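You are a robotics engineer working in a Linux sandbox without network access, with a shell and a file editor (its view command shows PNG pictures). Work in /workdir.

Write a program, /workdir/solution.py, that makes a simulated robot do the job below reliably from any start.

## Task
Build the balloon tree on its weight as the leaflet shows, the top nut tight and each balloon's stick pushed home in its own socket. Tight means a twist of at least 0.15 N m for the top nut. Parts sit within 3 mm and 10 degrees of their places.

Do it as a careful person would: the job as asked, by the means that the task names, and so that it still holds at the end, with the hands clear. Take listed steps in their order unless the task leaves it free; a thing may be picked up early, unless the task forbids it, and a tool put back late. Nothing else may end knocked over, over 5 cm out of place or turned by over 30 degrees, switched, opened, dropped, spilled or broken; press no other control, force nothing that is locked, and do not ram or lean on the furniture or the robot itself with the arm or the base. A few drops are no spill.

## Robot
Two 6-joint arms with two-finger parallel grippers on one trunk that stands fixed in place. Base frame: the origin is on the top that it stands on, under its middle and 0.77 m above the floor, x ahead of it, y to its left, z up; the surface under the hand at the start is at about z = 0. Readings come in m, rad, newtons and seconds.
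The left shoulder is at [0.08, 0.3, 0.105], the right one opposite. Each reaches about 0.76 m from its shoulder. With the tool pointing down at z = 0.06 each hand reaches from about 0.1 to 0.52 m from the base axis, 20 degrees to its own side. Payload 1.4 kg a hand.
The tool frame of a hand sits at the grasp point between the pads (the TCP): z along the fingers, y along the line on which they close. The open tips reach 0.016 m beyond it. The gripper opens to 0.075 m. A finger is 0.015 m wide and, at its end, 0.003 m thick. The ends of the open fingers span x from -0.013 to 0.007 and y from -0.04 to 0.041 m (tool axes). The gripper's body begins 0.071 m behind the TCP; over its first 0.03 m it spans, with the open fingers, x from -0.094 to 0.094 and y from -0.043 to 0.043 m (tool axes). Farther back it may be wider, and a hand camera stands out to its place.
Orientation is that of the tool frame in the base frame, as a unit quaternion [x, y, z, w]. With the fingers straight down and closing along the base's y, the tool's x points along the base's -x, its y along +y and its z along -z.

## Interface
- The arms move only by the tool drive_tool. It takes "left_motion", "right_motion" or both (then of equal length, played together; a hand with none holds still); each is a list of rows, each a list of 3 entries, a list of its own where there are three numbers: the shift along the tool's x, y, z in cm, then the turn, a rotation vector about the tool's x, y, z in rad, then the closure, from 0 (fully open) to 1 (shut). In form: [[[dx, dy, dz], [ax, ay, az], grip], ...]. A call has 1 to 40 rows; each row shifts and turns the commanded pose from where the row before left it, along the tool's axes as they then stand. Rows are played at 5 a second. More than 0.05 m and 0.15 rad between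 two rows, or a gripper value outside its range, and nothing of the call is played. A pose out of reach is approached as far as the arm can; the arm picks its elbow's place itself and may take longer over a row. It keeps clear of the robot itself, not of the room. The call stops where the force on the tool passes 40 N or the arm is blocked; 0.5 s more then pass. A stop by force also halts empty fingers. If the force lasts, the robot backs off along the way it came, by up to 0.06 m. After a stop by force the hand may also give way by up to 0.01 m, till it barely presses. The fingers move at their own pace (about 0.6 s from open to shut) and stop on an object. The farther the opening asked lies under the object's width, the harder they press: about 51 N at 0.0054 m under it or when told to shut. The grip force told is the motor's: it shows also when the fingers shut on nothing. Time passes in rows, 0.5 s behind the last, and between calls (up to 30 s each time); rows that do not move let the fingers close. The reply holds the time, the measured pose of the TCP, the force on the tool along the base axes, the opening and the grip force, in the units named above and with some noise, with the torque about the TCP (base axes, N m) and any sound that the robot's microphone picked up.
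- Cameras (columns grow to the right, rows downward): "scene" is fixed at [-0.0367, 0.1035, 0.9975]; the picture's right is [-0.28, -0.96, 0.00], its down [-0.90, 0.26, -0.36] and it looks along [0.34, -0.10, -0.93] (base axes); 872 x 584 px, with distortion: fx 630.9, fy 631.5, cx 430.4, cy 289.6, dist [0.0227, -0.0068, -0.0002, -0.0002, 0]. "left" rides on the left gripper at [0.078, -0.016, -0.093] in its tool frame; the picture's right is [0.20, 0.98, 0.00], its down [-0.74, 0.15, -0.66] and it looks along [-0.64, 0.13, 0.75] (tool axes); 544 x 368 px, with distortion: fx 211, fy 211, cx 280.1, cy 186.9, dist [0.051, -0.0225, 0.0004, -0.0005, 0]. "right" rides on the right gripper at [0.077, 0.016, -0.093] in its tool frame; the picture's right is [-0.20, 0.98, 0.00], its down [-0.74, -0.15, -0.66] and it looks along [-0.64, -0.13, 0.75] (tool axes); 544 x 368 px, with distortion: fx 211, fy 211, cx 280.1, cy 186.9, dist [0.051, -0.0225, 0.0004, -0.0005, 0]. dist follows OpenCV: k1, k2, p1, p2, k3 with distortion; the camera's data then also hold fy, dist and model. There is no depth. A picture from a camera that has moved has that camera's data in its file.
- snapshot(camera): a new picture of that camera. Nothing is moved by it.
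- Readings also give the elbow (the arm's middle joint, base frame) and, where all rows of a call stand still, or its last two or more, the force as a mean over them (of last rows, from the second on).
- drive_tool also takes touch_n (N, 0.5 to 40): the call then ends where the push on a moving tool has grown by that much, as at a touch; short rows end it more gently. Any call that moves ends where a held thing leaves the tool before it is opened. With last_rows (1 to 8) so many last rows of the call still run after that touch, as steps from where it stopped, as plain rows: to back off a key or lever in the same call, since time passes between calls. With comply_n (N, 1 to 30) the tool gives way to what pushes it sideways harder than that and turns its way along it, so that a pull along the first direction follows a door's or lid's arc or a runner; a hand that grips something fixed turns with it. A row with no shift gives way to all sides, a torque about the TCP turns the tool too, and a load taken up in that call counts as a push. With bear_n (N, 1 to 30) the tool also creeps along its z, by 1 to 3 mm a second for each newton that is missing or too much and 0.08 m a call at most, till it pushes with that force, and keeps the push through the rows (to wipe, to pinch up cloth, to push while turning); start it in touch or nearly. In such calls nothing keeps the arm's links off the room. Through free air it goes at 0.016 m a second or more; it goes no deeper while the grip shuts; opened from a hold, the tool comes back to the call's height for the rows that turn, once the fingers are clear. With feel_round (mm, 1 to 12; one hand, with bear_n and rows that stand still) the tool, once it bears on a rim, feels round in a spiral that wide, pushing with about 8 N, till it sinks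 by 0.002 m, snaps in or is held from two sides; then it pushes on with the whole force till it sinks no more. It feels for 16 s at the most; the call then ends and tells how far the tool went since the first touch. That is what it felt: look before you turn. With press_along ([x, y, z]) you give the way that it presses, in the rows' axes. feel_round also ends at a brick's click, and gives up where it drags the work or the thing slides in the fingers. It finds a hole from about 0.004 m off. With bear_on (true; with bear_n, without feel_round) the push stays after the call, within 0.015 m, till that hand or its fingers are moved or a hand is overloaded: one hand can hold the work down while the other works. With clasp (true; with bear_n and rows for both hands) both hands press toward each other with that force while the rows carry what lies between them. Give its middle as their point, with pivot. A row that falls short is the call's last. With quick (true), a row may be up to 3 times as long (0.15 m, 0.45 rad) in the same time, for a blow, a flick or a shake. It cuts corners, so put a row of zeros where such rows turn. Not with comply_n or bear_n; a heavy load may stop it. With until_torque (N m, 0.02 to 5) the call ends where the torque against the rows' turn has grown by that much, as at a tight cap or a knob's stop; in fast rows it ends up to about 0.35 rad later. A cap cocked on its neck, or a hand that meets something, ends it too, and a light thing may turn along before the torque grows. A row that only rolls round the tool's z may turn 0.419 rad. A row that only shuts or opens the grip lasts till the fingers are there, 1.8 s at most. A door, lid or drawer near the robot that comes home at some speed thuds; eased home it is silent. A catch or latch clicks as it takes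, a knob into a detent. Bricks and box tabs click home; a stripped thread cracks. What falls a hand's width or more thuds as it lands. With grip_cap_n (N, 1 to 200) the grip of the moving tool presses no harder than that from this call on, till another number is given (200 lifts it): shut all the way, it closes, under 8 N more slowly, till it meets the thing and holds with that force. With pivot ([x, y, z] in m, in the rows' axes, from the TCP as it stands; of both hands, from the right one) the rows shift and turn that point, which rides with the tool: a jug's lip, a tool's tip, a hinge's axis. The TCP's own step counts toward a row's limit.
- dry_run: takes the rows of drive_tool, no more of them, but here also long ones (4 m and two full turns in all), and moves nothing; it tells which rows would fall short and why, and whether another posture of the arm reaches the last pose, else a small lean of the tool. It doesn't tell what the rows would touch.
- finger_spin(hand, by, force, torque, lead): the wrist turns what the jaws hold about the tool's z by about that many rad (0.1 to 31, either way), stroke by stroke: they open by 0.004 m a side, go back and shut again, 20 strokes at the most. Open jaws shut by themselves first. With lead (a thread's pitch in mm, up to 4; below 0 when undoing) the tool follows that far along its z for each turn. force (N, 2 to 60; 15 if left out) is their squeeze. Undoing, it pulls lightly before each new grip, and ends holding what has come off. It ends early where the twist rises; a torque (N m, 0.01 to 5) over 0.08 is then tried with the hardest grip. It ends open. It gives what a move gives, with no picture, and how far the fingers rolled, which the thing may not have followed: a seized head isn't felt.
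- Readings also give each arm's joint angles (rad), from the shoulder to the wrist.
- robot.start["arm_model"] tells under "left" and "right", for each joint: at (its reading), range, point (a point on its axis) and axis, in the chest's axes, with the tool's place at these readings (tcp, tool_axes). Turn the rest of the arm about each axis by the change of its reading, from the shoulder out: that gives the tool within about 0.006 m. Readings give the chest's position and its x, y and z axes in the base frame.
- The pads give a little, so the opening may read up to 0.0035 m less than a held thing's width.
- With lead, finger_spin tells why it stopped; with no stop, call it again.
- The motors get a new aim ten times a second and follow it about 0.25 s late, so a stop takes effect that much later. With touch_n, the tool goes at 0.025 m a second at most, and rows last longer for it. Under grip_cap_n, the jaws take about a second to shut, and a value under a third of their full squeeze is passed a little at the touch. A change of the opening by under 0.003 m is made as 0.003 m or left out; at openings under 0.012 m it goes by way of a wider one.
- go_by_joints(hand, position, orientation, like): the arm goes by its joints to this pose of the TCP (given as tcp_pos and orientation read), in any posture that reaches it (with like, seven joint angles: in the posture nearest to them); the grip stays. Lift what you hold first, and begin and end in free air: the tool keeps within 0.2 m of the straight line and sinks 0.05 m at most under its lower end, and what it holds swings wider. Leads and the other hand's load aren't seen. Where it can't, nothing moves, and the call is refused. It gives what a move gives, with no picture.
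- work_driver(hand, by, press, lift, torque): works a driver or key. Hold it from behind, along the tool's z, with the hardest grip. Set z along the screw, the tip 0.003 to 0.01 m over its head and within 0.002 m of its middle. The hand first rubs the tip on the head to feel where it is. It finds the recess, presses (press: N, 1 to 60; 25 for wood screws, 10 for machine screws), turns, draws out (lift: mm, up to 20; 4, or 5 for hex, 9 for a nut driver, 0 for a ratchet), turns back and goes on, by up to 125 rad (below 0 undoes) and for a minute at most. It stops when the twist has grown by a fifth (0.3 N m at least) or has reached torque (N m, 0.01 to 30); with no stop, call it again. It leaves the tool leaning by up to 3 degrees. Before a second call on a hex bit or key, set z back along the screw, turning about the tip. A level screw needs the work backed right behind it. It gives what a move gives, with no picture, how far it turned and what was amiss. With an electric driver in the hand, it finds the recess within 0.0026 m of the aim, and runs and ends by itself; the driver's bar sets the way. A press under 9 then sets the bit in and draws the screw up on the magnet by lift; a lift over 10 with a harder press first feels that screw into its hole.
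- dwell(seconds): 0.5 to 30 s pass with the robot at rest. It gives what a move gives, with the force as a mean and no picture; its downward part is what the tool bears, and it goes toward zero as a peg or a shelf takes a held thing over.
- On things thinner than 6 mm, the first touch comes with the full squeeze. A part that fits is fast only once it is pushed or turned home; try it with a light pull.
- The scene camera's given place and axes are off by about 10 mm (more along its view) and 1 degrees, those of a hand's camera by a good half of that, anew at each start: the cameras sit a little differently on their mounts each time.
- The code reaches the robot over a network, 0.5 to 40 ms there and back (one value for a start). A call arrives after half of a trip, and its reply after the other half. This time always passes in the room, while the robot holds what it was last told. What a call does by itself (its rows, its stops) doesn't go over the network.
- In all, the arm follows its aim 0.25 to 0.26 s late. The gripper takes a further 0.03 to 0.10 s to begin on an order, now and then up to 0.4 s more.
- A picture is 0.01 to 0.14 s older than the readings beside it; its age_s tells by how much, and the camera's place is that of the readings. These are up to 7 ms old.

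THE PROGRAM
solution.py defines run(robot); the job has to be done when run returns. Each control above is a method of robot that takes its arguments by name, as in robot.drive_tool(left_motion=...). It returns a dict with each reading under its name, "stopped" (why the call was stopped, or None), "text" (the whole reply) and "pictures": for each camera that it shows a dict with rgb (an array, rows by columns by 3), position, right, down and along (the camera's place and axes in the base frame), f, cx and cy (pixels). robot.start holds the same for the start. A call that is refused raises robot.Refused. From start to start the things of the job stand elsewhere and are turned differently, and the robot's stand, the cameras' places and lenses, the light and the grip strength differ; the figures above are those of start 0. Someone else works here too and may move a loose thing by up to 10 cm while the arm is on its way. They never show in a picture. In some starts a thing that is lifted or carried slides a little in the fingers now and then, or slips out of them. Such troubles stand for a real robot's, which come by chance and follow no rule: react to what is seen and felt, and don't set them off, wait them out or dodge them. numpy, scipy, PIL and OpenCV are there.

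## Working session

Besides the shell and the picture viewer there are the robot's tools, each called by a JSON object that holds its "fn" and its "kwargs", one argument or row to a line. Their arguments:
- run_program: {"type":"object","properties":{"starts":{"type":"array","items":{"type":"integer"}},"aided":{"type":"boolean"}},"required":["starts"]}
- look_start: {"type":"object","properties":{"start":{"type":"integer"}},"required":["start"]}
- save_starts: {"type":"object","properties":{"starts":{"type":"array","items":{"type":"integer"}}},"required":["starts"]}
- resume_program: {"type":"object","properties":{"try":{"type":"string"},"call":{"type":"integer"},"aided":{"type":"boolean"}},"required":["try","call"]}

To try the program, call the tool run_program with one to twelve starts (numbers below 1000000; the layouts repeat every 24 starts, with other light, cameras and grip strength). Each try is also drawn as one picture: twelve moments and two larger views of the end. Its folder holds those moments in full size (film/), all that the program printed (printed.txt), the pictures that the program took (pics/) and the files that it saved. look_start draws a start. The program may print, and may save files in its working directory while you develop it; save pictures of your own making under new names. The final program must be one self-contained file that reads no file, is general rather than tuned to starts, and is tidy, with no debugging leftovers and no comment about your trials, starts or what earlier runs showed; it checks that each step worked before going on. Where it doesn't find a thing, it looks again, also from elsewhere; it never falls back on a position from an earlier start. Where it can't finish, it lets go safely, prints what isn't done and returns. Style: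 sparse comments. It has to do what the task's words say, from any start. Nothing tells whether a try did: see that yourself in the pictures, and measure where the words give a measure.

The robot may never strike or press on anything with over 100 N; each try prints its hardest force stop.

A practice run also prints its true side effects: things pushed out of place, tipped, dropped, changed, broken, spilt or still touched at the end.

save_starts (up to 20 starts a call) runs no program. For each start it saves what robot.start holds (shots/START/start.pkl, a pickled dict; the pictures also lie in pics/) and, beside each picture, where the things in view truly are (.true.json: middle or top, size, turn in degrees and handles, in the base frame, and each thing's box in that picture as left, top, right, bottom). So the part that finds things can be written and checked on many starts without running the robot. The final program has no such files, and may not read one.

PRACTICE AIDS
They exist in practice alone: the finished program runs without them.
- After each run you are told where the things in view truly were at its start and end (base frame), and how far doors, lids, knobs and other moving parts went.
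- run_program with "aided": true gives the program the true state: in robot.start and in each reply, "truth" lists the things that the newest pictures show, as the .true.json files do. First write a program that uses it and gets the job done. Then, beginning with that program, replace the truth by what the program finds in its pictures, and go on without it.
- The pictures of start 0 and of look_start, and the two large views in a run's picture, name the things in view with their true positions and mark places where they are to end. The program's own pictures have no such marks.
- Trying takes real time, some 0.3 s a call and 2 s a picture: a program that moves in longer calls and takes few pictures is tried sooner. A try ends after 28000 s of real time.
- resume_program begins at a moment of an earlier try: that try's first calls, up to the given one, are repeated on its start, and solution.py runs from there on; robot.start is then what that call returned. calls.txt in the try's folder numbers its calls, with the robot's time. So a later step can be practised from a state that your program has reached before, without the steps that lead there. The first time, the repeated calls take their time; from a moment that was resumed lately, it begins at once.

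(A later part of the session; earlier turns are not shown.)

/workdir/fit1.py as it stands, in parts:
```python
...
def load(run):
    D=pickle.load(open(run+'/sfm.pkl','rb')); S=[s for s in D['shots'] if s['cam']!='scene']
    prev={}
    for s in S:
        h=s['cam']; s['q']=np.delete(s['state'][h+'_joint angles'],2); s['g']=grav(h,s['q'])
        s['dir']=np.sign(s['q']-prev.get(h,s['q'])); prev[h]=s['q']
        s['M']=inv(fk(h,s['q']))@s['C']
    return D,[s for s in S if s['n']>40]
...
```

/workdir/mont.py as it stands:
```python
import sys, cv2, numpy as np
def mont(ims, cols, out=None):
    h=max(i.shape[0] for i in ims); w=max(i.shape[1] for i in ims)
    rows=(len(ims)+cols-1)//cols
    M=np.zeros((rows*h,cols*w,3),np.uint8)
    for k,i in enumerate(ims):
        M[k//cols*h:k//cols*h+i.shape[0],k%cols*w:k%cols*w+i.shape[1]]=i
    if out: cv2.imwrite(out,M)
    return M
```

View /workdir/v/a.png

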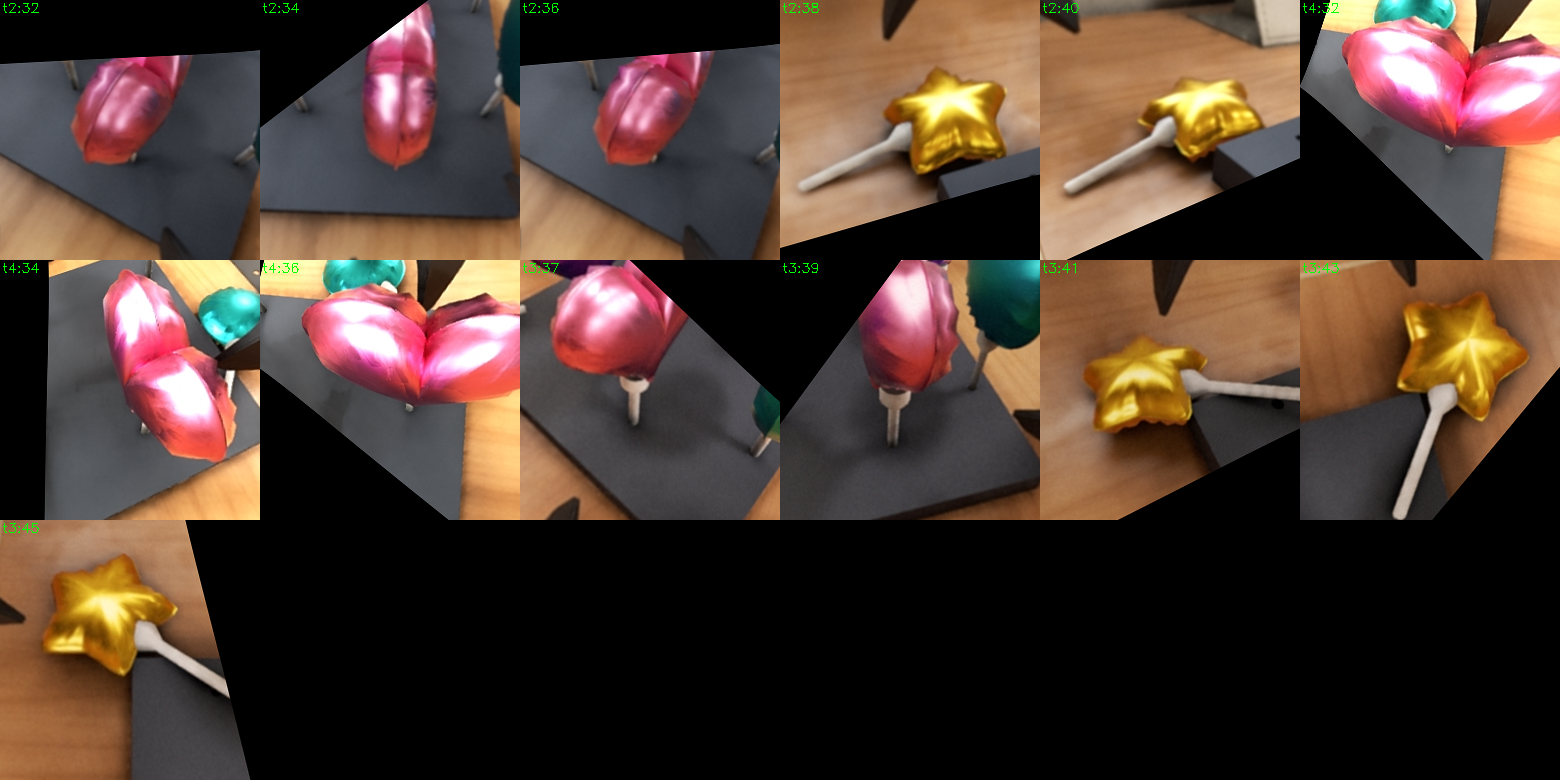

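View /workdir/v/b.png

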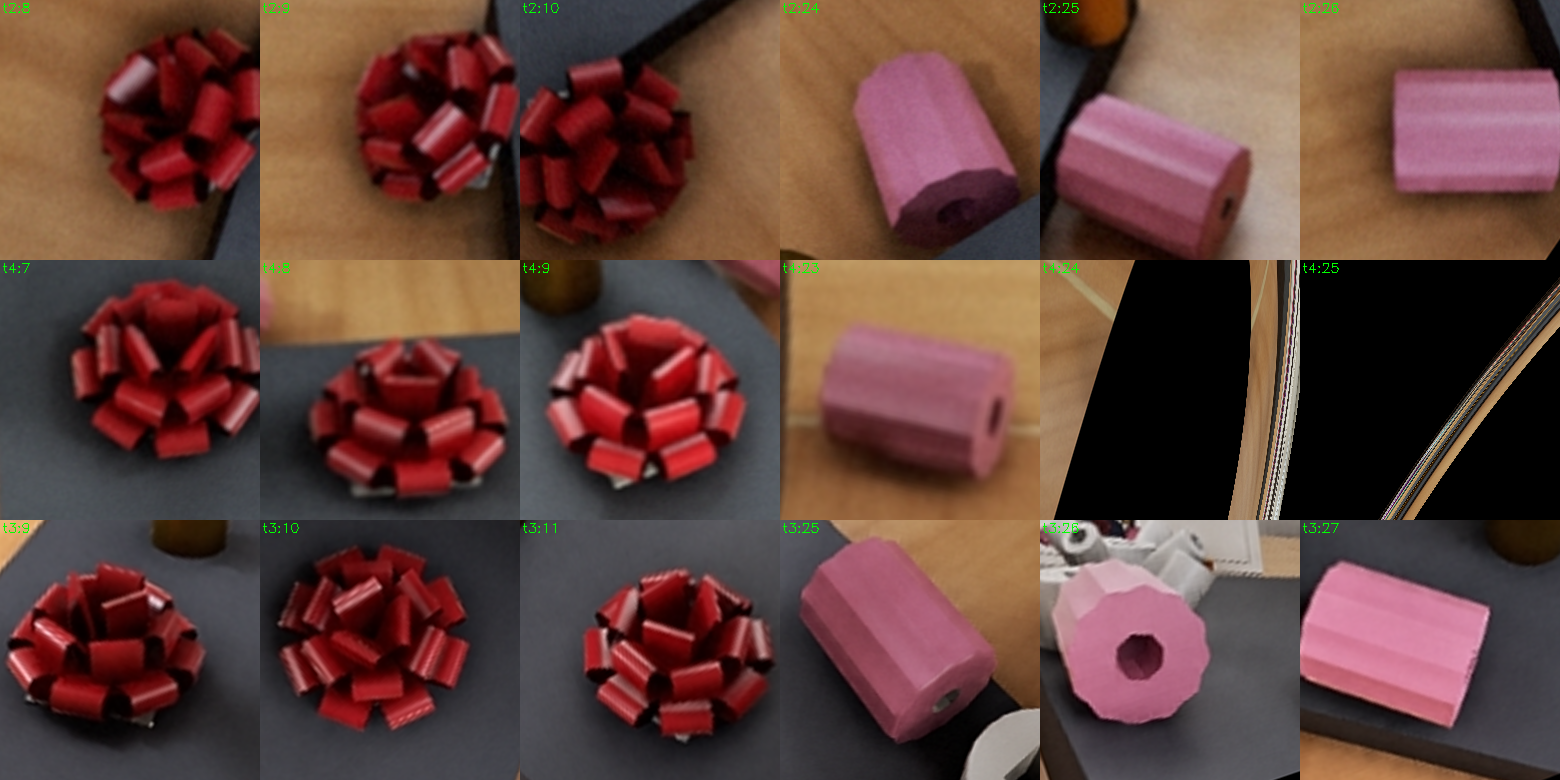

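```bash
cd /workdir
python3 -c "
import cv2
from mont import *
ims=[cv2.resize(cv2.imread('shots/%d/pics/000_scene.png'%s),None,fx=.36,fy=.36,interpolation=cv2.INTER_AREA) for s in range(40)]
mont(ims[:30],5,'v/a.png')
"
```

```text
(no output)
```

View /workdir/v/a.png

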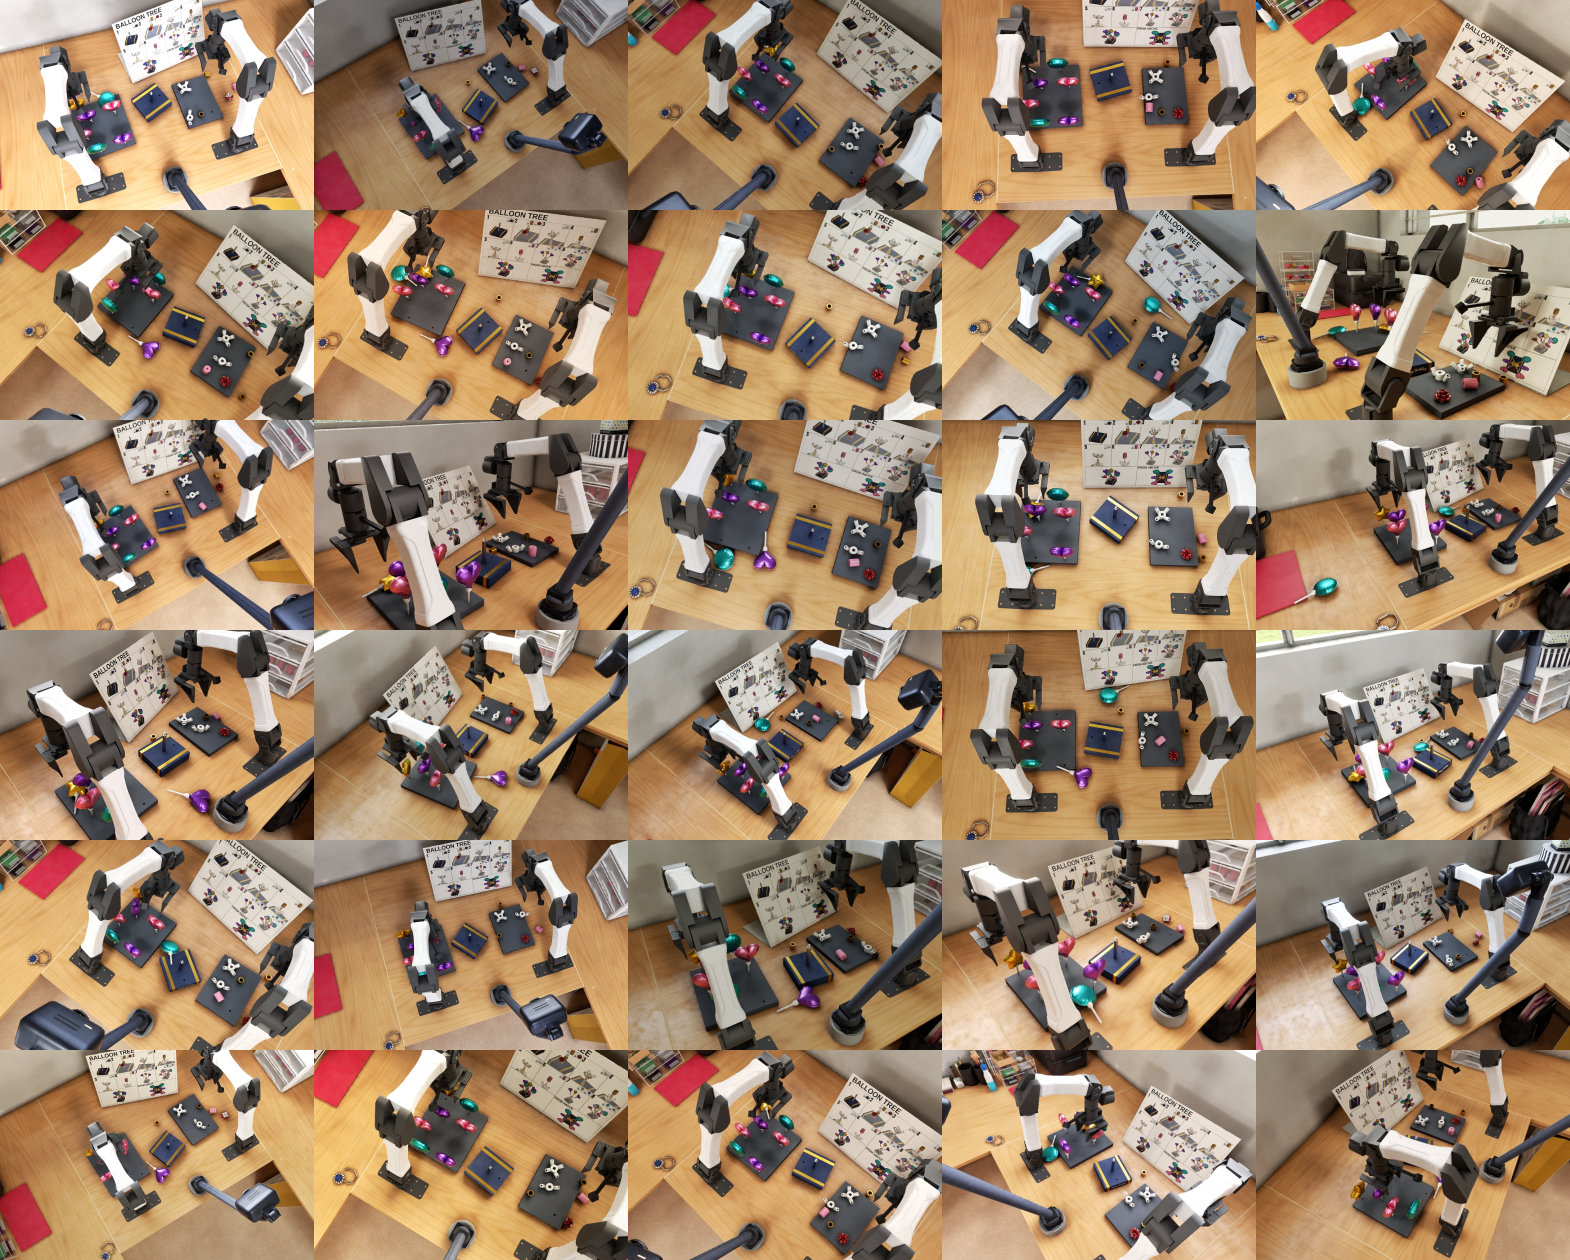

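```bash
cd /workdir && python3 - <<'EOF'
import cv2,pickle,numpy as np
from mont import *
ims=[]
D=pickle.load(open('runs/009_start3/data.pkl','rb'))
sh=[s for s in D['shots'] if s['tag']=='shown']; he=[s for s in D['shots'] if s['tag']=='held']
ims=[s['pic']['rgb'][::-1,::-1,::-1] for s in sh[:4]+he[1:2]]
D=pickle.load(open('runs/008_start23/data.pkl','rb'))
ims+=[s['pic']['rgb'][::-1,::-1,::-1] for s in D['shots'] if 'weight' in s['tag']][:4]
mont(ims,3,'v/a.png')
print(D['shots'][0]['state'].keys()); print({k:v for k,v in D['shots'][0]['pic'].items() if k!='rgb'})
EOF
```

```text
dict_keys(['stopped', 't', 'left_tcp_pos', 'left_orientation', 'left_ft_force', 'left_wrist_torque', 'left_finger_gap', 'left_grip_force', 'left_joint angles', 'left_elbow', 'right_tcp_pos', 'right_orientation', 'right_ft_force', 'right_wrist_torque', 'right_finger_gap', 'right_grip_force', 'right_joint angles', 'right_elbow', "right joints allow a turn about the tool's z of", 'chest position', 'chest axes'])
{'position': array([-0.2322,  0.4885,  0.6544]), 'right': array([-0.6648, -0.747 ,  0.    ]), 'down': array([-0.4548,  0.4048, -0.7933]), 'along': array([ 0.5926, -0.5274, -0.6089]), 'f': 739.1, 'cx': 430.4, 'cy': 289.6, 'fy': 739.8, 'dist': array([ 0.0227, -0.0068, -0.0002, -0.0002,  0.    ]), 'model': 'radial', 'age_s': 0.122}
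```

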